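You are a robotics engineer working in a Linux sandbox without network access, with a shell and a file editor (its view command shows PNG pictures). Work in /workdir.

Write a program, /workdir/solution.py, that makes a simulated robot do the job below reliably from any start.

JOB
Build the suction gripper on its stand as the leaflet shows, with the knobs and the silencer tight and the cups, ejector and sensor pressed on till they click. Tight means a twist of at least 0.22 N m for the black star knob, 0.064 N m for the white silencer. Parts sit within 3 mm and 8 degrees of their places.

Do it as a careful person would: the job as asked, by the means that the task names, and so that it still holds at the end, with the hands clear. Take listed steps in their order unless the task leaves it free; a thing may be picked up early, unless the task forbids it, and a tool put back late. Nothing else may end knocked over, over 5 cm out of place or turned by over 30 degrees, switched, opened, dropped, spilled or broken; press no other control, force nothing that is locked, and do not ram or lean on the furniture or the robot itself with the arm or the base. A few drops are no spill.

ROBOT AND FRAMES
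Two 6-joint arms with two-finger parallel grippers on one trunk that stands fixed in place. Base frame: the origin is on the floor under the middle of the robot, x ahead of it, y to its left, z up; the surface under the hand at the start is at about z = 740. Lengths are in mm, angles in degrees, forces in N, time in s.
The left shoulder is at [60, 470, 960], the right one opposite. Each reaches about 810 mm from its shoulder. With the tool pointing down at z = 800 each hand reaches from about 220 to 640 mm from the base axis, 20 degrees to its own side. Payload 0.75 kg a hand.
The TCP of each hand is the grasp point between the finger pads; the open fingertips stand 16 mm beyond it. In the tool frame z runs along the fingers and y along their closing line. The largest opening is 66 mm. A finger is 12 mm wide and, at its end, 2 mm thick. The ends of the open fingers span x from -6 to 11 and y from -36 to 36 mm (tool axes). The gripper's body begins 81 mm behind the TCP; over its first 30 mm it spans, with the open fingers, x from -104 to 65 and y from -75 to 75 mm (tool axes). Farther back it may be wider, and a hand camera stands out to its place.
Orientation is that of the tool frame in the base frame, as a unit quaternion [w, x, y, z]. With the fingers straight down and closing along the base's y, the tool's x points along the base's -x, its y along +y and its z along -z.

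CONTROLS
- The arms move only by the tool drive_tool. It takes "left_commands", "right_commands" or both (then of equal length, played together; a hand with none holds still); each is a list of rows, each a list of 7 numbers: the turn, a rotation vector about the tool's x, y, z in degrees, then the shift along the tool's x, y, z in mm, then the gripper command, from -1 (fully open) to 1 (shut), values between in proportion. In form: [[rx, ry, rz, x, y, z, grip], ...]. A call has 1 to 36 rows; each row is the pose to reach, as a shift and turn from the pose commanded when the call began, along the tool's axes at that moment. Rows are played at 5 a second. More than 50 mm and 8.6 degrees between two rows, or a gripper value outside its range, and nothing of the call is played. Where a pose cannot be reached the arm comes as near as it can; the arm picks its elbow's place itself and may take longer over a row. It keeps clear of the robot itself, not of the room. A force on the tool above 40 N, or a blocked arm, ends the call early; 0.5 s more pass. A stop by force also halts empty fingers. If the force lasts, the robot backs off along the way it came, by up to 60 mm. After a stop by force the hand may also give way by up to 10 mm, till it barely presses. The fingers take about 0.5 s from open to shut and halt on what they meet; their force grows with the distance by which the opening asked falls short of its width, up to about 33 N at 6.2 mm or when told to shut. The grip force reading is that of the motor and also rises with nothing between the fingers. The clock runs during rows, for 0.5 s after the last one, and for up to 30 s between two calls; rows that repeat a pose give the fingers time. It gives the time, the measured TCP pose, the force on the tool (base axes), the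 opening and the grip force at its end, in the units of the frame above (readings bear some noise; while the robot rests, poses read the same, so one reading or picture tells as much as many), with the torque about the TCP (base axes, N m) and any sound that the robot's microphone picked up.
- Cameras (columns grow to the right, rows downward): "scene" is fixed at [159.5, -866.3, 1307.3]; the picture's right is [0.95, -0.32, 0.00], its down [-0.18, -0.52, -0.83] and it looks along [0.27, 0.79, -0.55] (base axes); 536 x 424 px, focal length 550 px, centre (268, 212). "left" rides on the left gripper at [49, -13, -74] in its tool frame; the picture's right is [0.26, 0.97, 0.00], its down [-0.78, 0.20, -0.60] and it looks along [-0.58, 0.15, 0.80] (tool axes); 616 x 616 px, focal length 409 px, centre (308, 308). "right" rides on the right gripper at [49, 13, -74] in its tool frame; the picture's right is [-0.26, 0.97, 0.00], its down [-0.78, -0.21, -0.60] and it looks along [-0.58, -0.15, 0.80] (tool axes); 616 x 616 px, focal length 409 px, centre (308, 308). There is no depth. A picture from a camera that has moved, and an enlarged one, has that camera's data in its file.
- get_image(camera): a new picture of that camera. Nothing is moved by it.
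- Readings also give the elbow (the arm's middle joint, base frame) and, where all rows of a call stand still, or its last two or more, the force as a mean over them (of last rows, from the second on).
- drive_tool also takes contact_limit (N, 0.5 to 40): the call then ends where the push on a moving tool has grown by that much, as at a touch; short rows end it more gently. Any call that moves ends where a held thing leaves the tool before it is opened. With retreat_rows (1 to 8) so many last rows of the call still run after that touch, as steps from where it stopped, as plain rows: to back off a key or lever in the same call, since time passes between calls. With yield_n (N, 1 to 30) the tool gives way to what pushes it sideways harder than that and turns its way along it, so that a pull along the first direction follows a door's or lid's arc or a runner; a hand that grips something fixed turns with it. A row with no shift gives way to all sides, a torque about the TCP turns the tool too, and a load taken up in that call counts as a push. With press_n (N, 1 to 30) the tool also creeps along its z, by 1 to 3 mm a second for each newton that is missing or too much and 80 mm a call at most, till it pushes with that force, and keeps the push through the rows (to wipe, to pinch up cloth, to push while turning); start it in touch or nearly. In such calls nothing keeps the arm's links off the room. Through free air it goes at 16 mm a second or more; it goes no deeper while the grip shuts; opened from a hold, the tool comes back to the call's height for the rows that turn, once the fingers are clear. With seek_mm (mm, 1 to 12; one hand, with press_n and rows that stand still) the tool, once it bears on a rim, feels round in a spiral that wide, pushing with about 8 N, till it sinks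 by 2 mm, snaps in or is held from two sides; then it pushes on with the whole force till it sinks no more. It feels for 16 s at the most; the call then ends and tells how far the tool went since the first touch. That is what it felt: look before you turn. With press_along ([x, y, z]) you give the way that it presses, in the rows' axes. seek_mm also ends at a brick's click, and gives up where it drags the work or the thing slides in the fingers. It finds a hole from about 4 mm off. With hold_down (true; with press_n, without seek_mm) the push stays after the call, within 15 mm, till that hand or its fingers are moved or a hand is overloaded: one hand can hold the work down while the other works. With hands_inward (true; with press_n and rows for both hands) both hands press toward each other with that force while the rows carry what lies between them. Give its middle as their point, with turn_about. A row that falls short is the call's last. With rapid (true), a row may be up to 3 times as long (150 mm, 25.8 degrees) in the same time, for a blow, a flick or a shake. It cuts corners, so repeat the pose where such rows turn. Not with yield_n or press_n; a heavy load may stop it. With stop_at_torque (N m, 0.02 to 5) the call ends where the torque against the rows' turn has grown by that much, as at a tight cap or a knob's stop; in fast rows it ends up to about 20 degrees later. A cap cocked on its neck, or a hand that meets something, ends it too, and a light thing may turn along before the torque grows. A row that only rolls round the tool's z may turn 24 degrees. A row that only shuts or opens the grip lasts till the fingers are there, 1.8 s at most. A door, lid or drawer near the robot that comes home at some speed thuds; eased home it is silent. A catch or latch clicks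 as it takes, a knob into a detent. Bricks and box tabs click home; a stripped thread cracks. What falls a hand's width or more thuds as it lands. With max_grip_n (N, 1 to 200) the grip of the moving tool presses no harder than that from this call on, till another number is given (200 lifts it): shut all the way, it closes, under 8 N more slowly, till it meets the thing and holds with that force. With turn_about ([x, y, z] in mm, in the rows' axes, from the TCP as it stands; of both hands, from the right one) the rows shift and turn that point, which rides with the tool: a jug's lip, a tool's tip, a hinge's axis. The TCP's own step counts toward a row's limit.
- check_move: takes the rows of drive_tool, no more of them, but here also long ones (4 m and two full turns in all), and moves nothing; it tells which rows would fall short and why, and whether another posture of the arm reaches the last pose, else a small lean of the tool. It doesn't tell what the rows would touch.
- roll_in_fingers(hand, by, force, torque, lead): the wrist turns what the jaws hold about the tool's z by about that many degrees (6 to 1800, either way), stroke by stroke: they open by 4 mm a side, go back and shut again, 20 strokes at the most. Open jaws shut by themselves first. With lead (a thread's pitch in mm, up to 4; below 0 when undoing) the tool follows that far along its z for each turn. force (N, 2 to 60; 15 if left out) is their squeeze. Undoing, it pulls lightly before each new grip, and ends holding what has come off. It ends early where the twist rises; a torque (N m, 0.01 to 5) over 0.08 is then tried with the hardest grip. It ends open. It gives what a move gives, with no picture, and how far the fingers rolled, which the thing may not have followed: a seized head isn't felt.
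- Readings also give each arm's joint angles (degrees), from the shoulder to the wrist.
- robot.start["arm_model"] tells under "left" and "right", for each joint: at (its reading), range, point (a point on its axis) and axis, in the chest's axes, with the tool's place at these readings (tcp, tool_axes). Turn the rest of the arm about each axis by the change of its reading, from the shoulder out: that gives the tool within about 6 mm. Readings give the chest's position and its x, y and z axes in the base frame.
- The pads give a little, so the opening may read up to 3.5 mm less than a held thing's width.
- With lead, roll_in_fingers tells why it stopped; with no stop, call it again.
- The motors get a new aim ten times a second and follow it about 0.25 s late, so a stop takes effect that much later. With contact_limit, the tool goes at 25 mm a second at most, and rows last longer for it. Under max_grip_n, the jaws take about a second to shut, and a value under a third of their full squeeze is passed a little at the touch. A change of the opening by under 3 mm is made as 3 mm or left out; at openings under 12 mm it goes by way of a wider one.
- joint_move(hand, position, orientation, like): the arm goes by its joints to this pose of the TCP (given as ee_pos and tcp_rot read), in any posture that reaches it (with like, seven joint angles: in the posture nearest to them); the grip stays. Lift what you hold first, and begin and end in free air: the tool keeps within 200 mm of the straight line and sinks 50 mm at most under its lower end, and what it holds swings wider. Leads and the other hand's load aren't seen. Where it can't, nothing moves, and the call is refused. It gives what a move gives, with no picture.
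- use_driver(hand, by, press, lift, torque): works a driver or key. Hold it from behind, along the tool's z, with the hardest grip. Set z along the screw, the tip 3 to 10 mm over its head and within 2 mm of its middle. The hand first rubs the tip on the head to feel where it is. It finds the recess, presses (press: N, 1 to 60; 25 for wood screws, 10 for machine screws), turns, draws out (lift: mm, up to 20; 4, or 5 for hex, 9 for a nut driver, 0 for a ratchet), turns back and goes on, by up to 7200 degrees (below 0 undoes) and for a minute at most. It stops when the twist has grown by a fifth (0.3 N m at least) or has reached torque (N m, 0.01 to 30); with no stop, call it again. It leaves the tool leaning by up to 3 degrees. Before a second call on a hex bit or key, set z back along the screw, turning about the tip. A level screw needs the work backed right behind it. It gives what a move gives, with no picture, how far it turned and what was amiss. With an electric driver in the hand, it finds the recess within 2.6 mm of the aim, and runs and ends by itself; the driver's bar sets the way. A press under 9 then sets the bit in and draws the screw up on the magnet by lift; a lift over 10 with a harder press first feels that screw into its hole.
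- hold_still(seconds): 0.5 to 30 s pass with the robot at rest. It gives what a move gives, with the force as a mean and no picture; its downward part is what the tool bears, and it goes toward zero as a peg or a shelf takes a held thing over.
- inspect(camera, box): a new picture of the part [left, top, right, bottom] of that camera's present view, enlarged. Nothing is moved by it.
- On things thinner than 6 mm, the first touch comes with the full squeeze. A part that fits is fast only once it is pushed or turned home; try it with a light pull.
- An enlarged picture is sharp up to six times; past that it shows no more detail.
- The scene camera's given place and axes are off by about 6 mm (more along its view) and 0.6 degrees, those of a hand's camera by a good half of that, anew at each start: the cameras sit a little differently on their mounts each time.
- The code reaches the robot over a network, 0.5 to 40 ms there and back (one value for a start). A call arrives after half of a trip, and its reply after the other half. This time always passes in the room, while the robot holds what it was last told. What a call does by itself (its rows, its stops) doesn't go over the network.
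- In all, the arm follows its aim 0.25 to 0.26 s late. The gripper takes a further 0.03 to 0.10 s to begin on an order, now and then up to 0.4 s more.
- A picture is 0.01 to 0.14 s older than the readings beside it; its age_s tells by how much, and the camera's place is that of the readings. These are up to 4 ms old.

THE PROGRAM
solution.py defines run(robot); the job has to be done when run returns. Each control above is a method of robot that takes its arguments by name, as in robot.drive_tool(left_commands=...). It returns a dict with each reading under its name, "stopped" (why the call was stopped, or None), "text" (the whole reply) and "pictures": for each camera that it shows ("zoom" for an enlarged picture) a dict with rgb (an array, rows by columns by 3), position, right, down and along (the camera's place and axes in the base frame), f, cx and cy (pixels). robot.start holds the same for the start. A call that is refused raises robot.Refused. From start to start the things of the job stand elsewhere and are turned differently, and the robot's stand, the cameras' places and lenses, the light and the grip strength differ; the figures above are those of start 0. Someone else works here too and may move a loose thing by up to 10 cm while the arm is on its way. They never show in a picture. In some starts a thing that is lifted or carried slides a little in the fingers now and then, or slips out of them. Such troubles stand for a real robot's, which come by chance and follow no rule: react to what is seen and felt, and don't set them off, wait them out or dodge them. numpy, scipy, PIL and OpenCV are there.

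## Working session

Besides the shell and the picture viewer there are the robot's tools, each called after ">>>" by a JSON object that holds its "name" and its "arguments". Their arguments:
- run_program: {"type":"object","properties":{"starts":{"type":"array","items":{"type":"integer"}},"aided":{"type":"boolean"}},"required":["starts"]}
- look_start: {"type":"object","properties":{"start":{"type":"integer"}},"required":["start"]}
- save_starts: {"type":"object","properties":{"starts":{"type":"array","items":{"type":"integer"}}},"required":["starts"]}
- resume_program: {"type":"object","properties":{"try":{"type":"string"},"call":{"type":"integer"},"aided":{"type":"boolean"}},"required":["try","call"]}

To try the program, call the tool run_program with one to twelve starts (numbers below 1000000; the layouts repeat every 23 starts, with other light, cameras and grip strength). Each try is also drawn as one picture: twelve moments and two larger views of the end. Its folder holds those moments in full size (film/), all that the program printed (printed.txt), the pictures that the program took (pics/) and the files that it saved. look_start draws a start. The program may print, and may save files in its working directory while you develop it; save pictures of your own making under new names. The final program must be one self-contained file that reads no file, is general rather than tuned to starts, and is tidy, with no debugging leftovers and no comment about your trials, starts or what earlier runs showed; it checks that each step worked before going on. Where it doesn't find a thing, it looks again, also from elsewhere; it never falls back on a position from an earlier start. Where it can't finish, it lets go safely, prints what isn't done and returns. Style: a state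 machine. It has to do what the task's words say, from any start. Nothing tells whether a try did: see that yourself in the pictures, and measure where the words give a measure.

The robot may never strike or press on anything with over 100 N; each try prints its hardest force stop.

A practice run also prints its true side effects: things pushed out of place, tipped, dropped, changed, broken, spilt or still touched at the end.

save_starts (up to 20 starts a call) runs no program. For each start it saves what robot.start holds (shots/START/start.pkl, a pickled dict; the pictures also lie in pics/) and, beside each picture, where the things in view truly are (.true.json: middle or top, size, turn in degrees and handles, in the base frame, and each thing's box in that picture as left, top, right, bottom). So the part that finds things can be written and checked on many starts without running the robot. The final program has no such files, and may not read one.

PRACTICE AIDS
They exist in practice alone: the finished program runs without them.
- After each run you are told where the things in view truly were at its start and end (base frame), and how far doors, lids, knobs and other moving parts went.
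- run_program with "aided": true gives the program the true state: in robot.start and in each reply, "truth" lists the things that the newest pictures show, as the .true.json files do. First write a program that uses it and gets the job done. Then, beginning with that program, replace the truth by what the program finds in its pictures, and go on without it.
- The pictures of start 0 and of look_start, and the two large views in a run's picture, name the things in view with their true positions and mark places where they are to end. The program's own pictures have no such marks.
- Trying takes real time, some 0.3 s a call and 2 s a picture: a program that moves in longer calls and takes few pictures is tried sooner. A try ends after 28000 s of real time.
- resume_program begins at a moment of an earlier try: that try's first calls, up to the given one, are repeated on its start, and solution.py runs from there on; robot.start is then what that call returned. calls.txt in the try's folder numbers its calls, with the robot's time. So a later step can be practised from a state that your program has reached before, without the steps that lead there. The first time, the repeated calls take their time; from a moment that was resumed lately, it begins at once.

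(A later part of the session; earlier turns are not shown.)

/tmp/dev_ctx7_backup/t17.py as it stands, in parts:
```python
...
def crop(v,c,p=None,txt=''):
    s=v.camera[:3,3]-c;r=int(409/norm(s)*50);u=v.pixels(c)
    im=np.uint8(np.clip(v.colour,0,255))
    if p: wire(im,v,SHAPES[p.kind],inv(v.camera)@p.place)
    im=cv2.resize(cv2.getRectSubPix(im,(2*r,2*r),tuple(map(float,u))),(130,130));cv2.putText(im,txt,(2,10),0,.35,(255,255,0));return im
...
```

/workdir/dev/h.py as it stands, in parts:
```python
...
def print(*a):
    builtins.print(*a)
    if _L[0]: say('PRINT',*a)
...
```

>>> {"name": "run_program", "arguments": {"starts": [114,115,116,117,118,119,120,121,122,123,124,125]}}

```text
start 114: the program ran to its end; ended at 1733 s after 888 calls; force stops 0; side effects: none; picture: runs/070_start114/film.png
truly, at the start (base frame, mm): green spring middle [287.0, 403.0, 751.0], turned 82.0 degrees; red cross arm middle [364.0, 212.0, 769.0], turned 102.0 degrees; red cross arm middle [571.0, -495.0, 769.0], turned 89.0 degrees; green spring middle [600.0, 290.0, 751.0], turned 93.0 degrees; green spring middle [271.0, 26.0, 751.0], turned 25.0 degrees; brass collar middle [545.0, -73.0, 746.0], turned 8.0 degrees; brass collar middle [502.0, 259.0, 746.0], turned 158.0 degrees; brass collar middle [378.0, -322.0, 746.0], turned -106.0 degrees; green spring middle [461.0, -306.0, 751.0], turned 151.0 degrees; brass collar middle [535.0, -307.0, 746.0], turned 38.0 degrees; blue suction cup middle [472.0, 400.0, 754.0], turned 139.0 degrees; blue suction cup middle [542.0, 153.0, 754.0], turned -133.0 degrees; black star knob middle [564.0, -194.0, 753.0], turned 110.0 degrees; blue suction cup middle [385.0, -225.0, 754.0], turned 35.0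 degrees; blue suction cup middle [297.0, -167.0, 754.0], turned -109.0 degrees; grey vacuum ejector middle [469.0, 309.0, 751.0], turned -6.0 degrees
truly, at the end (base frame, mm): red cross arm middle [400.0, 89.0, 819.0], turned 90.0 degrees; red cross arm middle [398.0, -131.0, 819.0], turned 90.0 degrees; green spring middle [466.0, 89.0, 813.0], turned 64.0 degrees; brass collar middle [467.0, 89.0, 830.0], turned 144.0 degrees; brass collar middle [332.0, -131.0, 830.0], turned -92.0 degrees; green spring middle [333.0, -130.0, 813.0], turned 166.0 degrees; brass collar middle [464.0, -132.0, 830.0], turned 67.0 degrees; blue suction cup middle [334.0, 89.0, 851.0], turned 94.0 degrees; blue suction cup middle [466.0, 90.0, 851.0], turned -133.0 degrees; black star knob middle [399.0, -131.0, 815.0], turned 92.0 degrees; blue suction cup middle [332.0, -131.0, 851.0], turned 37.0 degrees; blue suction cup middle [464.0, -132.0, 851.0], turned -111.0 degrees; grey vacuum ejector middle [400.0, 7.0, 808.0], turned -90.0 degrees; black star knob middle [400.0, 89.0, 815.0], turned -143.0 degrees; white silencer middle [400.0, 7.0, 833.0], turned 155.0 degrees; part sensor middle [399.0, -67.0, 812.0], turned 52.0 degrees
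silencer, grasp: the part is not where it was
The suction gripper is built.

start 115: the program ran to its end; ended at 1903 s after 960 calls; force stops 0; side effects: none; picture: runs/070_start115/film.png
truly, at the start (base frame, mm): green spring middle [282.0, 51.0, 751.0], turned 8.0 degrees; red cross arm middle [293.0, 291.0, 769.0], turned 178.0 degrees; red cross arm middle [439.0, -327.0, 769.0], turned 88.0 degrees; green spring middle [383.0, 207.0, 751.0], turned 109.0 degrees; green spring middle [352.0, -380.0, 751.0], turned -180.0 degrees; brass collar middle [672.0, 312.0, 746.0], turned -124.0 degrees; brass collar middle [404.0, 397.0, 746.0], turned -12.0 degrees; brass collar middle [458.0, -387.0, 746.0], turned -145.0 degrees; green spring middle [515.0, -47.0, 751.0], turned -8.0 degrees; brass collar middle [618.0, -192.0, 746.0], turned 17.0 degrees; blue suction cup middle [454.0, 236.0, 754.0], turned -178.0 degrees; blue suction cup middle [556.0, 267.0, 754.0], turned 123.0 degrees; black star knob middle [454.0, 178.0, 753.0], turned 115.0 degrees; blue suction cup middle [335.0, -439.0, 754.0], turned 33.0 degrees; blue suction cup middle [280.0, -285.0, 754.0], turned 65.0 degrees; grey vacuum ejector middle [536.0, 193.0, 751.0], turned -45.0 degrees
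truly, at the end (base frame, mm): green spring middle [466.0, 90.0, 813.0], turned -33.0 degrees; red cross arm middle [400.0, 90.0, 819.0], turned -90.0 degrees; red cross arm middle [399.0, -130.0, 819.0], turned 90.0 degrees; green spring middle [333.0, -129.0, 813.0], turned -151.0 degrees; brass collar middle [466.0, 90.0, 830.0], turned -40.0 degrees; brass collar middle [333.0, -129.0, 830.0], turned -114.0 degrees; green spring middle [465.0, -130.0, 813.0], turned 9.0 degrees; brass collar middle [465.0, -130.0, 830.0], turned 12.0 degrees; blue suction cup middle [466.0, 90.0, 851.0], turned 108.0 degrees; black star knob middle [400.0, 91.0, 815.0], turned 110.0 degrees; blue suction cup middle [333.0, -130.0, 851.0], turned 66.0 degrees; blue suction cup middle [465.0, -130.0, 851.0], turned 67.0 degrees; grey vacuum ejector middle [400.0, 9.0, 808.0], turned -90.0 degrees; black star knob middle [399.0, -129.0, 815.0], turned -150.0 degrees; white silencer middle [400.0, 9.0, 833.0], turned -57.0 degrees; part sensor middle [399.0, -65.0, 812.0], turned 8.0 degrees
The suction gripper is built.

start 116: the program ran to its end; ended at 2191 s after 1122 calls; force stops 0; side effects: none; picture: runs/070_start116/film.png
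truly, at the start (base frame, mm): green spring middle [285.0, 169.0, 751.0], turned 162.0 degrees; red cross arm middle [453.0, 234.0, 769.0], turned -84.0 degrees; red cross arm middle [673.0, -339.0, 769.0], turned 19.0 degrees; green spring middle [435.0, 315.0, 751.0], turned -99.0 degrees; green spring middle [531.0, -185.0, 751.0], turned -34.0 degrees; brass collar middle [580.0, 102.0, 746.0], turned 146.0 degrees; brass collar middle [641.0, 405.0, 746.0], turned 83.0 degrees; brass collar middle [603.0, -423.0, 746.0], turned 96.0 degrees; green spring middle [608.0, 141.0, 751.0], turned 137.0 degrees; brass collar middle [513.0, -225.0, 746.0], turned 118.0 degrees; black star knob middle [597.0, 200.0, 753.0], turned 153.0 degrees; blue suction cup middle [327.0, -391.0, 754.0], turned 128.0 degrees; blue suction cup middle [351.0, -70.0, 754.0], turned 63.0 degrees; grey vacuum ejector middle [635.0, 270.0, 751.0], turned -78.0 degrees; black star knob middle [433.0, -265.0, 753.0], turned -113.0 degrees; white silencer middle [626.0, -24.0, 749.0], turned 91.0 degrees
truly, at the end (base frame, mm): red cross arm middle [451.0, 141.0, 819.0], turned -90.0 degrees; green spring middle [517.0, 141.0, 813.0], turned -114.0 degrees; brass collar middle [517.0, 140.0, 830.0], turned 25.0 degrees; blue suction cup middle [516.0, 141.0, 851.0], turned -43.0 degrees; black star knob middle [450.0, 141.0, 815.0], turned 108.0 degrees; grey vacuum ejector middle [450.0, 59.0, 808.0], turned 89.0 degrees; white silencer middle [450.0, 59.0, 833.0], turned -124.0 degrees
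The suction gripper is built.

start 117: the program ran to its end; ended at 1980 s after 1017 calls; force stops 0; side effects: none; picture: runs/070_start117/film.png
truly, at the start (base frame, mm): green spring middle [655.0, 272.0, 751.0], turned 45.0 degrees; red cross arm middle [343.0, 447.0, 769.0], turned 51.0 degrees; red cross arm middle [422.0, -315.0, 769.0], turned 105.0 degrees; green spring middle [504.0, 24.0, 751.0], turned 21.0 degrees; green spring middle [408.0, -237.0, 751.0], turned -17.0 degrees; brass collar middle [275.0, 50.0, 746.0], turned -113.0 degrees; brass collar middle [557.0, -70.0, 746.0], turned -136.0 degrees; brass collar middle [350.0, -377.0, 746.0], turned -39.0 degrees; green spring middle [336.0, -255.0, 751.0], turned 154.0 degrees; brass collar middle [514.0, -63.0, 746.0], turned 119.0 degrees; blue suction cup middle [465.0, 255.0, 754.0], turned 141.0 degrees; blue suction cup middle [245.0, 281.0, 754.0], turned 40.0 degrees; black star knob middle [523.0, 78.0, 753.0], turned 154.0 degrees; blue suction cup middle [572.0, -210.0, 754.0], turned -27.0 degrees; blue suction cup middle [474.0, -423.0, 754.0], turned -178.0 degrees; grey vacuum ejector middle [560.0, 241.0, 751.0], turned 130.0 degrees
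truly, at the end (base frame, mm): green spring middle [466.0, 89.0, 813.0], turned 28.0 degrees; red cross arm middle [400.0, 90.0, 819.0], turned 90.0 degrees; red cross arm middle [399.0, -131.0, 819.0], turned 90.0 degrees; brass collar middle [466.0, 90.0, 830.0], turned -160.0 degrees; blue suction cup middle [466.0, 90.0, 851.0], turned 127.0 degrees; blue suction cup middle [334.0, 90.0, 851.0], turned 9.0 degrees; black star knob middle [399.0, 90.0, 815.0], turned -86.0 degrees; blue suction cup middle [465.0, -131.0, 851.0], turned -9.0 degrees; blue suction cup middle [333.0, -130.0, 851.0], turned -133.0 degrees; grey vacuum ejector middle [399.0, 8.0, 808.0], turned -91.0 degrees; black star knob middle [399.0, -130.0, 815.0], turned -174.0 degrees; white silencer middle [399.0, 8.0, 833.0], turned -15.0 degrees; part sensor middle [399.0, -66.0, 812.0], turned 38.0 degrees
right star knob, grasp: the part is not where it was
first left collar, approach: the part is not where it was
The suction gripper is built.

start 118: the program ran to its end; ended at 1663 s after 870 calls; force stops 0; side effects: none; picture: runs/070_start118/film.png
truly, at the start (base frame, mm): green spring middle [593.0, 228.0, 751.0], turned 89.0 degrees; red cross arm middle [592.0, 346.0, 769.0], turned 147.0 degrees; red cross arm middle [411.0, -525.0, 769.0], turned -152.0 degrees; green spring middle [258.0, 39.0, 751.0], turned 134.0 degrees; green spring middle [525.0, 46.0, 751.0], turned -28.0 degrees; brass collar middle [423.0, 355.0, 746.0], turned -88.0 degrees; brass collar middle [368.0, 349.0, 746.0], turned -175.0 degrees; brass collar middle [477.0, -311.0, 746.0], turned 81.0 degrees; green spring middle [263.0, -196.0, 751.0], turned 165.0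 degrees; brass collar middle [250.0, -117.0, 746.0], turned 63.0 degrees; blue suction cup middle [581.0, -35.0, 754.0], turned -156.0 degrees; blue suction cup middle [484.0, 388.0, 754.0], turned -160.0 degrees; black star knob middle [577.0, 99.0, 753.0], turned -119.0 degrees; blue suction cup middle [515.0, -156.0, 754.0], turned 140.0 degrees; blue suction cup middle [318.0, -309.0, 754.0], turned -168.0 degrees; grey vacuum ejector middle [386.0, 230.0, 751.0], turned -83.0 degrees
truly, at the end (base frame, mm): green spring middle [465.0, 89.0, 813.0], turned 71.0 degrees; red cross arm middle [400.0, 89.0, 819.0], turned 90.0 degrees; red cross arm middle [400.0, -131.0, 819.0], turned -91.0 degrees; brass collar middle [465.0, 89.0, 830.0], turned 156.0 degrees; green spring middle [335.0, -130.0, 813.0], turned 160.0 degrees; blue suction cup middle [334.0, 89.0, 851.0], turned -142.0 degrees; blue suction cup middle [466.0, 89.0, 851.0], turned 166.0 degrees; black star knob middle [399.0, 89.0, 815.0], turned -158.0 degrees; blue suction cup middle [334.0, -130.0, 851.0], turned 66.0 degrees; grey vacuum ejector middle [399.0, 7.0, 808.0], turned 90.0 degrees; black star knob middle [400.0, -131.0, 815.0], turned 111.0 degrees; white silencer middle [399.0, 7.0, 833.0], turned 86.0 degrees
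The suction gripper is built.

start 119: the program ran to its end; ended at 1818 s after 897 calls; force stops 0; side effects: none; picture: runs/070_start119/film.png
truly, at the start (base frame, mm): red cross arm middle [421.0, 346.0, 769.0], turned -90.0 degrees; red cross arm middle [364.0, -174.0, 769.0], turned 179.0 degrees; green spring middle [479.0, 63.0, 751.0], turned 81.0 degrees; green spring middle [565.0, -83.0, 751.0], turned -137.0 degrees; brass collar middle [232.0, 317.0, 746.0], turned 30.0 degrees; brass collar middle [523.0, 248.0, 746.0], turned 18.0 degrees; brass collar middle [203.0, -213.0, 746.0], turned 76.0 degrees; green spring middle [536.0, -162.0, 751.0], turned 37.0 degrees; brass collar middle [584.0, -267.0, 746.0], turned -134.0 degrees; blue suction cup middle [469.0, 557.0, 754.0], turned 62.0 degrees; blue suction cup middle [461.0, 472.0, 754.0], turned -125.0 degrees; black star knob middle [497.0, 176.0, 753.0], turned 13.0 degrees; blue suction cup middle [249.0, 21.0, 754.0], turned 99.0 degrees; blue suction cup middle [258.0, -121.0, 754.0], turned -64.0 degrees; grey vacuum ejector middle [338.0, 460.0, 751.0], turned -166.0 degrees; black star knob middle [461.0, -183.0, 753.0], turned -106.0 degrees
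truly, at the end (base frame, mm): red cross arm middle [351.0, 240.0, 819.0], turned -91.0 degrees; red cross arm middle [350.0, 20.0, 819.0], turned 89.0 degrees; green spring middle [416.0, 19.0, 813.0], turned -106.0 degrees; brass collar middle [416.0, 19.0, 830.0], turned -48.0 degrees; blue suction cup middle [417.0, 239.0, 851.0], turned 3.0 degrees; blue suction cup middle [416.0, 20.0, 851.0], turned 128.0 degrees; black star knob middle [351.0, 240.0, 815.0], turned -28.0 degrees; blue suction cup middle [285.0, 240.0, 851.0], turned 55.0 degrees; blue suction cup middle [284.0, 21.0, 851.0], turned -50.0 degrees; grey vacuum ejector middle [350.0, 158.0, 808.0], turned -91.0 degrees; black star knob middle [349.0, 20.0, 815.0], turned -99.0 degrees; white silencer middle [350.0, 158.0, 833.0], turned 54.0 degrees; part sensor middle [350.0, 84.0, 812.0], turned 140.0 degrees
The suction gripper is built.

start 120: the program ran to its end; ended at 1762 s after 902 calls; force stops 0; side effects: none; picture: runs/070_start120/film.png
truly, at the start (base frame, mm): green spring middle [555.0, 289.0, 751.0], turned -157.0 degrees; red cross arm middle [445.0, 372.0, 769.0], turned -92.0 degrees; red cross arm middle [286.0, -95.0, 769.0], turned -71.0 degrees; green spring middle [403.0, 485.0, 751.0], turned 127.0 degrees; green spring middle [481.0, 304.0, 751.0], turned 20.0 degrees; brass collar middle [542.0, 236.0, 746.0], turned -8.0 degrees; brass collar middle [457.0, 463.0, 746.0], turned 126.0 degrees; brass collar middle [481.0, -137.0, 746.0], turned -145.0 degrees; green spring middle [485.0, -332.0, 751.0], turned 38.0 degrees; brass collar middle [520.0, 81.0, 746.0], turned 45.0 degrees; blue suction cup middle [380.0, 534.0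, 754.0], turned 81.0 degrees; blue suction cup middle [497.0, 523.0, 754.0], turned 116.0 degrees; black star knob middle [529.0, -14.0, 753.0], turned 141.0 degrees; blue suction cup middle [350.0, -355.0, 754.0], turned 39.0 degrees; blue suction cup middle [276.0, -254.0, 754.0], turned 169.0 degrees; grey vacuum ejector middle [286.0, 544.0, 751.0], turned -3.0 degrees
truly, at the end (base frame, mm): green spring middle [416.0, 241.0, 813.0], turned 172.0 degrees; red cross arm middle [350.0, 241.0, 819.0], turned -90.0 degrees; red cross arm middle [348.0, 21.0, 819.0], turned -90.0 degrees; green spring middle [414.0, 21.0, 813.0], turned -70.0 degrees; green spring middle [284.0, 241.0, 813.0], turned -12.0 degrees; brass collar middle [285.0, 241.0, 830.0], turned -23.0 degrees; brass collar middle [416.0, 241.0, 830.0], turned 80.0 degrees; brass collar middle [282.0, 21.0, 830.0], turned -116.0 degrees; green spring middle [282.0, 22.0, 813.0], turned 64.0 degrees; brass collar middle [414.0, 21.0, 830.0], turned -32.0 degrees; blue suction cup middle [416.0, 241.0, 851.0], turned 21.0 degrees; blue suction cup middle [284.0, 241.0, 851.0], turned 71.0 degrees; black star knob middle [349.0, 21.0, 815.0], turned 137.0 degrees; blue suction cup middle [414.0, 21.0, 851.0], turned 133.0 degrees; blue suction cup middle [282.0, 21.0, 851.0], turned -175.0 degrees; grey vacuum ejector middle [349.0, 159.0, 808.0], turned -90.0 degrees
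The suction gripper is built.

start 121: the program ran to its end; ended at 1889 s after 972 calls; force stops 0; side effects: none; picture: runs/070_start121/film.png
truly, at the start (base frame, mm): green spring middle [508.0, 201.0, 751.0], turned -168.0 degrees; red cross arm middle [594.0, 309.0, 769.0], turned -171.0 degrees; red cross arm middle [449.0, -273.0, 769.0], turned 94.0 degrees; green spring middle [474.0, 237.0, 751.0], turned -32.0 degrees; green spring middle [400.0, -224.0, 751.0], turned 144.0 degrees; brass collar middle [381.0, 257.0, 746.0], turned -58.0 degrees; brass collar middle [417.0, 261.0, 746.0], turned 98.0 degrees; brass collar middle [485.0, -97.0, 746.0], turned -135.0 degrees; brass collar middle [451.0, -336.0, 746.0], turned 85.0 degrees; blue suction cup middle [316.0, 432.0, 754.0], turned 108.0 degrees; blue suction cup middle [250.0, 184.0, 754.0], turned 103.0 degrees; black star knob middle [496.0, -19.0, 753.0], turned 166.0 degrees; blue suction cup middle [252.0, -247.0, 754.0], turned 173.0 degrees; blue suction cup middle [514.0, -337.0, 754.0], turned -39.0 degrees; grey vacuum ejector middle [349.0, 324.0, 751.0], turned -129.0 degrees; black star knob middle [452.0, 73.0, 753.0], turned 116.0 degrees
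truly, at the end (base frame, mm): green spring middle [283.0, 140.0, 813.0], turned 158.0 degrees; red cross arm middle [349.0, 140.0, 819.0], turned -90.0 degrees; red cross arm middle [348.0, -80.0, 819.0], turned 90.0 degrees; green spring middle [414.0, -80.0, 813.0], turned 158.0 degrees; brass collar middle [283.0, 140.0, 830.0], turned -84.0 degrees; green spring middle [282.0, -80.0, 813.0], turned 171.0 degrees; brass collar middle [414.0, -80.0, 830.0], turned 114.0 degrees; blue suction cup middle [415.0, 140.0, 851.0], turned 62.0 degrees; blue suction cup middle [283.0, 140.0, 851.0], turned 91.0 degrees; black star knob middle [349.0, -80.0, 815.0], turned 121.0 degrees; blue suction cup middle [414.0, -80.0, 851.0], turned 173.0 degrees; blue suction cup middle [282.0, -80.0, 851.0], turned -8.0 degrees; grey vacuum ejector middle [349.0, 58.0, 808.0], turned -90.0 degrees; black star knob middle [349.0, 140.0, 815.0], turned 60.0 degrees; white silencer middle [349.0, 58.0, 833.0], turned -162.0 degrees; part sensor middle [349.0, -16.0, 812.0], turned 47.0 degrees
ejector, grasp: the part is not where it was
The suction gripper is built.

start 122: the program ran to its end; ended at 1797 s after 897 calls; force stops 0; side effects: none; picture: runs/070_start122/film.png
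truly, at the start (base frame, mm): red cross arm middle [410.0, 279.0, 769.0], turned 81.0 degrees; red cross arm middle [272.0, -463.0, 769.0], turned -83.0 degrees; green spring middle [429.0, -210.0, 751.0], turned -35.0 degrees; green spring middle [502.0, 77.0, 751.0], turned 63.0 degrees; brass collar middle [242.0, 345.0, 746.0], turned 37.0 degrees; brass collar middle [291.0, 365.0, 746.0], turned -3.0 degrees; brass collar middle [288.0, -256.0, 746.0], turned -132.0 degrees; green spring middle [488.0, -245.0, 751.0], turned 105.0 degrees; brass collar middle [289.0, -202.0, 746.0], turned 117.0 degrees; blue suction cup middle [250.0, 176.0, 754.0], turned -7.0 degrees; blue suction cup middle [549.0, 294.0, 754.0], turned 75.0 degrees; black star knob middle [540.0, 160.0, 753.0], turned 139.0 degrees; blue suction cup middle [562.0, -230.0, 754.0], turned 117.0 degrees; blue suction cup middle [410.0, -385.0, 754.0], turned 139.0 degrees; grey vacuum ejector middle [494.0, 353.0, 751.0], turned -7.0 degrees; black star knob middle [482.0, -17.0, 753.0], turned 11.0 degrees
truly, at the end (base frame, mm): green spring middle [284.0, 141.0, 813.0], turned 128.0 degrees; red cross arm middle [350.0, 140.0, 819.0], turned 90.0 degrees; red cross arm middle [350.0, -80.0, 819.0], turned -90.0 degrees; green spring middle [283.0, -80.0, 813.0], turned 79.0 degrees; brass collar middle [284.0, 140.0, 830.0], turned 8.0 degrees; brass collar middle [415.0, 141.0, 830.0], turned -40.0 degrees; brass collar middle [283.0, -80.0, 830.0], turned -117.0 degrees; green spring middle [415.0, -80.0, 813.0], turned 132.0 degrees; brass collar middle [415.0, -80.0, 830.0], turned 129.0 degrees; blue suction cup middle [284.0, 140.0, 851.0], turned -22.0 degrees; blue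 suction cup middle [416.0, 141.0, 851.0], turned 81.0 degrees; black star knob middle [349.0, 141.0, 815.0], turned 109.0 degrees; blue suction cup middle [416.0, -80.0, 851.0], turned 145.0 degrees; blue suction cup middle [284.0, -80.0, 851.0], turned -175.0 degrees; grey vacuum ejector middle [349.0, 59.0, 808.0], turned 90.0 degrees; black star knob middle [349.0, -79.0, 815.0], turned -27.0 degrees
second right spring, grasp: the part is not where it was
The suction gripper is built.

start 123: the program ran to its end; ended at 1999 s after 987 calls; force stops 0; side effects: none; picture: runs/070_start123/film.png
truly, at the start (base frame, mm): green spring middle [509.0, 300.0, 751.0], turned -136.0 degrees; red cross arm middle [368.0, 326.0, 769.0], turned -102.0 degrees; red cross arm middle [506.0, -148.0, 769.0], turned 115.0 degrees; green spring middle [234.0, 259.0, 751.0], turned 127.0 degrees; green spring middle [494.0, -329.0, 751.0], turned -148.0 degrees; brass collar middle [588.0, 322.0, 746.0], turned -95.0 degrees; brass collar middle [618.0, 368.0, 746.0], turned -82.0 degrees; brass collar middle [307.0, -143.0, 746.0], turned 3.0 degrees; green spring middle [611.0, 113.0, 751.0], turned -46.0 degrees; brass collar middle [595.0, 50.0, 746.0], turned -170.0 degrees; blue suction cup middle [590.0, 463.0, 754.0], turned 81.0 degrees; blue suction cup middle [503.0, 440.0, 754.0], turned -5.0 degrees; black star knob middle [524.0, 142.0, 753.0], turned 50.0 degrees; blue suction cup middle [421.0, -263.0, 754.0], turned -155.0 degrees; blue suction cup middle [302.0, -277.0, 754.0], turned 54.0 degrees; grey vacuum ejector middle [276.0, 423.0, 751.0], turned 134.0 degrees
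truly, at the end (base frame, mm): green spring middle [333.0, 191.0, 813.0], turned -161.0 degrees; red cross arm middle [399.0, 190.0, 819.0], turned -90.0 degrees; red cross arm middle [399.0, -30.0, 819.0], turned 90.0 degrees; green spring middle [465.0, 190.0, 813.0], turned 111.0 degrees; green spring middle [333.0, -30.0, 813.0], turned -82.0 degrees; brass collar middle [333.0, 190.0, 830.0], turned -122.0 degrees; brass collar middle [465.0, 190.0, 830.0], turned -113.0 degrees; brass collar middle [333.0, -29.0, 830.0], turned 18.0 degrees; green spring middle [466.0, -31.0, 813.0], turned -61.0 degrees; brass collar middle [465.0, -31.0, 830.0], turned 160.0 degrees; blue suction cup middle [465.0, 190.0, 851.0], turned 36.0 degrees; blue suction cup middle [333.0, 190.0, 851.0], turned -46.0 degrees; black star knob middle [399.0, 190.0, 815.0], turned -28.0 degrees; blue suction cup middle [465.0, -30.0, 851.0], turned -155.0 degrees; blue suction cup middle [333.0, -29.0, 851.0], turned 67.0 degrees; grey vacuum ejector middle [399.0, 108.0, 808.0], turned -90.0 degrees
right star knob, grasp: the part is not where it was
right star knob, grasp: the part is not where it was
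The suction gripper is built.

start 124: the program ran to its end; ended at 1810 s after 950 calls; force stops 0; side effects: none; picture: runs/070_start124/film.png
truly, at the start (base frame, mm): green spring middle [484.0, 129.0, 751.0], turned -178.0 degrees; red cross arm middle [278.0, 315.0, 769.0], turned 76.0 degrees; red cross arm middle [372.0, -262.0, 769.0], turned 111.0 degrees; green spring middle [217.0, 249.0, 751.0], turned 85.0 degrees; green spring middle [239.0, -110.0, 751.0], turned -141.0 degrees; brass collar middle [476.0, 245.0, 746.0], turned 43.0 degrees; brass collar middle [379.0, 196.0, 746.0], turned 49.0 degrees; brass collar middle [519.0, -215.0, 746.0], turned 126.0 degrees; green spring middle [492.0, 24.0, 751.0], turned -173.0 degrees; brass collar middle [185.0, -413.0, 746.0], turned -163.0 degrees; blue suction cup middle [441.0, 328.0, 754.0], turned 117.0 degrees; blue suction cup middle [524.0, 201.0, 754.0], turned -49.0 degrees; black star knob middle [482.0, -77.0, 753.0], turned -130.0 degrees; blue suction cup middle [548.0, -278.0, 754.0], turned 22.0 degrees; blue suction cup middle [369.0, -492.0, 754.0], turned 75.0 degrees; grey vacuum ejector middle [528.0, 351.0, 751.0], turned 162.0 degrees
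truly, at the end (base frame, mm): red cross arm middle [350.0, 90.0, 819.0], turned -90.0 degrees; red cross arm middle [349.0, -130.0, 819.0], turned 90.0 degrees; green spring middle [415.0, 90.0, 813.0], turned -157.0 degrees; brass collar middle [416.0, 89.0, 830.0], turned 26.0 degrees; blue suction cup middle [284.0, 90.0, 851.0], turned 69.0 degrees; blue suction cup middle [416.0, 90.0, 851.0], turned -67.0 degrees; black star knob middle [349.0, -131.0, 815.0], turned -164.0 degrees; blue suction cup middle [415.0, -131.0, 851.0], turned 38.0 degrees; blue suction cup middle [283.0, -130.0, 851.0], turned 135.0 degrees; grey vacuum ejector middle [350.0, 7.0, 808.0], turned -90.0 degrees; black star knob middle [350.0, 89.0, 815.0], turned 91.0 degrees; white silencer middle [350.0, 7.0, 833.0], turned 63.0 degrees; part sensor middle [350.0, -67.0, 812.0], turned 60.0 degrees
right cross arm, grasp: the part does not lift
silencer, screw: the hand does not settle round the part
The suction gripper is built.

start 125: the program ran to its end; ended at 1694 s after 889 calls; force stops 0; side effects: none; picture: runs/070_start125/film.png
truly, at the start (base frame, mm): green spring middle [512.0, 268.0, 751.0], turned -95.0 degrees; red cross arm middle [425.0, 425.0, 769.0], turned 19.0 degrees; red cross arm middle [338.0, -125.0, 769.0], turned 86.0 degrees; green spring middle [663.0, 386.0, 751.0], turned 90.0 degrees; green spring middle [535.0, 163.0, 751.0], turned 47.0 degrees; brass collar middle [453.0, 158.0, 746.0], turned 128.0 degrees; brass collar middle [292.0, 337.0, 746.0], turned 101.0 degrees; brass collar middle [466.0, -41.0, 746.0], turned -31.0 degrees; green spring middle [573.0, 175.0, 751.0], turned 82.0 degrees; brass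 collar middle [510.0, -328.0, 746.0], turned 119.0 degrees; blue suction cup middle [334.0, 581.0, 754.0], turned -99.0 degrees; black star knob middle [530.0, 337.0, 753.0], turned 123.0 degrees; blue suction cup middle [379.0, -216.0, 754.0], turned 12.0 degrees; blue suction cup middle [277.0, -246.0, 754.0], turned 108.0 degrees; grey vacuum ejector middle [537.0, 545.0, 751.0], turned 156.0 degrees; black star knob middle [485.0, -183.0, 753.0], turned 97.0 degrees
truly, at the end (base frame, mm): green spring middle [415.0, 240.0, 813.0], turned -123.0 degrees; red cross arm middle [349.0, 240.0, 819.0], turned 90.0 degrees; red cross arm middle [349.0, 21.0, 819.0], turned 90.0 degrees; green spring middle [415.0, 20.0, 813.0], turned 18.0 degrees; green spring middle [283.0, 21.0, 813.0], turned 12.0 degrees; brass collar middle [283.0, 240.0, 830.0], turned 82.0 degrees; brass collar middle [415.0, 241.0, 830.0], turned 116.0 degrees; brass collar middle [283.0, 20.0, 830.0], turned 40.0 degrees; green spring middle [283.0, 240.0, 813.0], turned 71.0 degrees; brass collar middle [415.0, 21.0, 830.0], turned -83.0 degrees; blue suction cup middle [283.0, 240.0, 851.0], turned -173.0 degrees; blue suction cup middle [415.0, 240.0, 851.0], turned -152.0 degrees; black star knob middle [349.0, 241.0, 815.0], turned 80.0 degrees; blue suction cup middle [415.0, 21.0, 851.0], turned 58.0 degrees; blue suction cup middle [283.0, 21.0, 851.0], turned 124.0 degrees; grey vacuum ejector middle [349.0, 159.0, 808.0], turned 90.0 degrees
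The suction gripper is built.
```

```bash
cd /workdir && cat endm.py; python3 endm.py 070; ls runs/070_start116 runs/070_start116/film; ls runs/070_start116/pics | tail -4
```

```text
"""endm.py RUN -> m.png: the last film frame of each try, cropped round the red arms"""
import sys,glob,cv2,numpy as np
from PIL import Image
ims=[]
for d in sorted(glob.glob(f'/workdir/runs/{sys.argv[1]}*'),key=lambda d:int(d.split('start')[1])):
    im=np.array(Image.open(sorted(glob.glob(d+'/film/*.png'))[-1]).convert('RGB')).astype(int)
    r=np.uint8((im[...,0]>1.9*im[...,1])&(im[...,0]>1.9*im[...,2])&(im[...,0]>70));r=cv2.morphologyEx(r,cv2.MORPH_OPEN,np.ones((3,3)))
    n,l,st,c=cv2.connectedComponentsWithStats(r);k=1+np.argsort(-st[1:,4])[:4];k=k[st[k,4]>0.3*st[k[0],4]];x,y=np.int32((c[k].min(0)+c[k].max(0))/2)
    h=im.shape[0]*90//424;p=np.pad(im,((h,h),(h,h),(0,0)))[y:y+2*h,x:x+2*h]
    p=cv2.resize(np.uint8(p),(380,380),interpolation=cv2.INTER_CUBIC);cv2.putText(p,d.split('start')[1],(4,18),0,.6,(255,255,0),2);ims.append(p)
print(im.shape)
ims+=[0*ims[0]]*(-len(ims)%4)
Image.fromarray(np.vstack([np.hstack(ims[i:i+4]) for i in range(0,len(ims),4)])).save('/workdir/m.png')
(400, 640, 3)
runs/070_start116:
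calls.txt
film
film.png
pics
printed.txt
solution.py

runs/070_start116/film:
00_0s.png
01_51s.png
02_127s.png
03_227s.png
04_359s.png
05_550s.png
06_758s.png
07_992s.png
08_1230s.png
09_1514s.png
10_1861s.png
11_2191s.png
995_left.json
995_left.png
997_left.json
997_left.png
```

View /workdir/m.png

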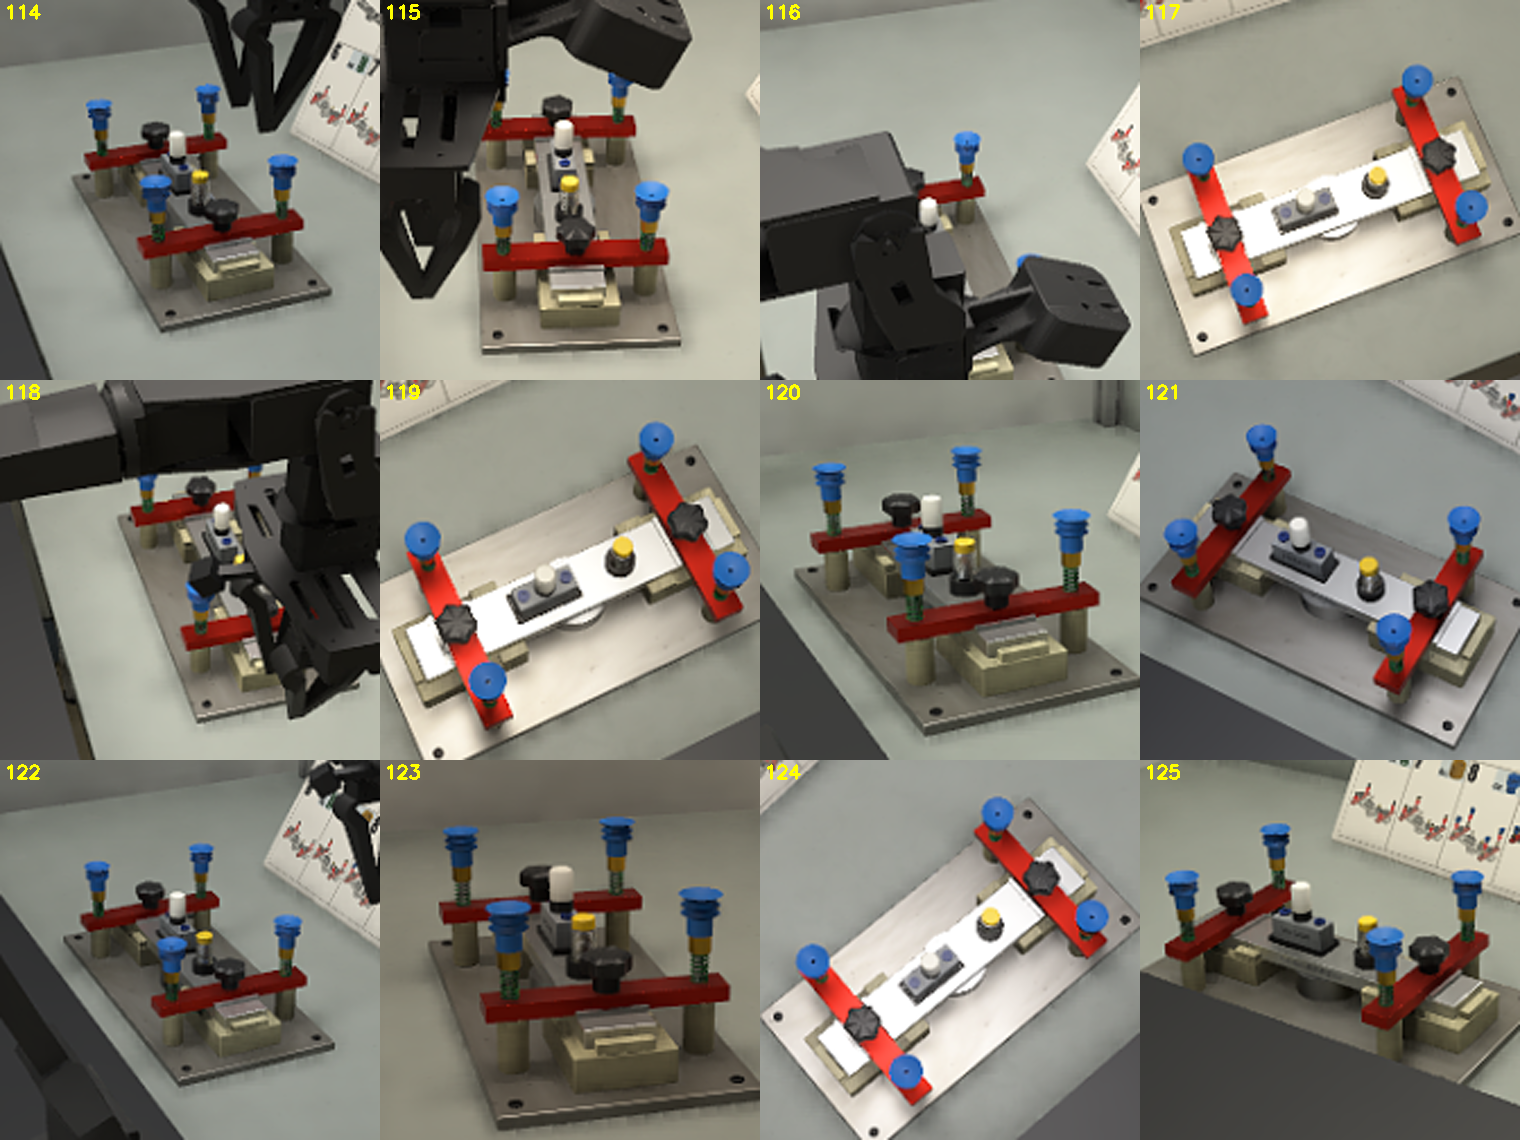

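```bash
cd /workdir && python3 - <<'EOF'
from PIL import Image
import glob
rows=[]
for s in (116,118):
    d=f'runs/070_start{s}'
    fs=sorted(glob.glob(d+'/pics/*.png'),key=lambda f:int(f.split('/')[-1].split('_')[0]))
    f=Image.open(d+'/film.png').convert('RGB');print(f.size,fs[-1])
    big=f.crop((0,f.size[1]-f.size[0]*400//1280-4,f.size[0],f.size[1])).resize((1280,404))
    r=Image.new('RGB',(1280+404,404));r.paste(big,(0,0));r.paste(Image.open(fs[-1]).resize((404,404)),(1280,0));rows.append(r)
m=Image.new('RGB',(1684,808));[m.paste(r,(0,404*i)) for i,r in enumerate(rows)];m.save('m.png')
EOF
```

```text
(1280, 1000) runs/070_start116/pics/1186_right.png
(1280, 1000) runs/070_start118/pics/932_right.png
```

View /workdir/m.png

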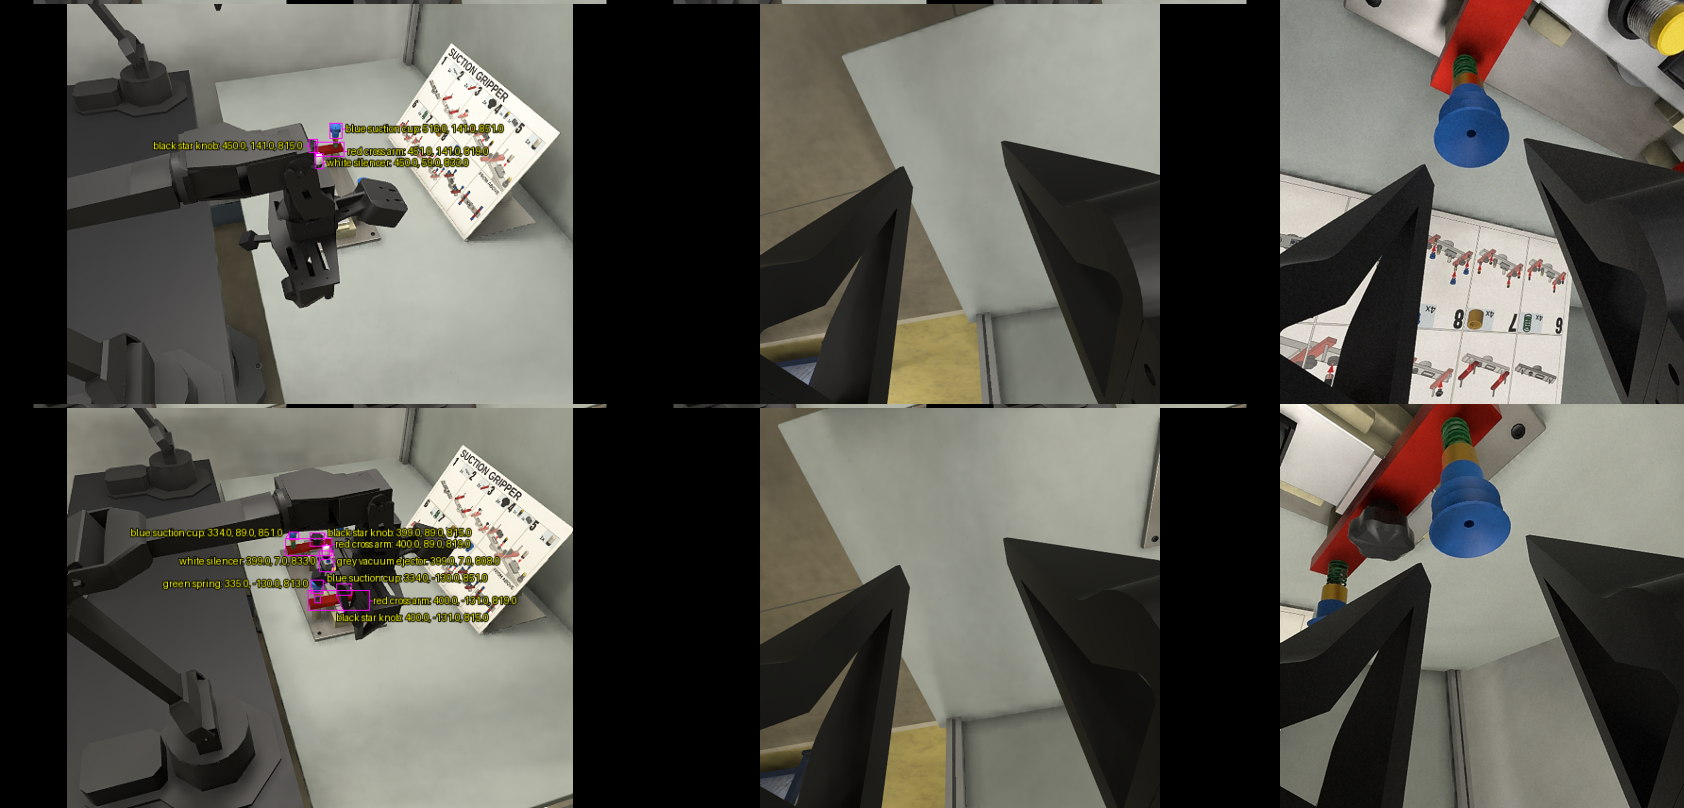

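```bash
cd /workdir && python3 - <<'EOF'
from PIL import Image,ImageDraw
import glob
d='runs/070_start116'
fs=sorted(glob.glob(d+'/pics/*.png'),key=lambda f:int(f.split('/')[-1].split('_')[0]))[-30::2]
m=Image.new('RGB',(5*300,3*300))
for i,f in enumerate(fs):
    p=Image.open(f).convert('RGB').resize((300,300));ImageDraw.Draw(p).text((3,3),f.split('/')[-1],fill='yellow');m.paste(p,(300*(i%5),300*(i//5)))
m.save('m.png')
EOF
```

```text
(no output)
```

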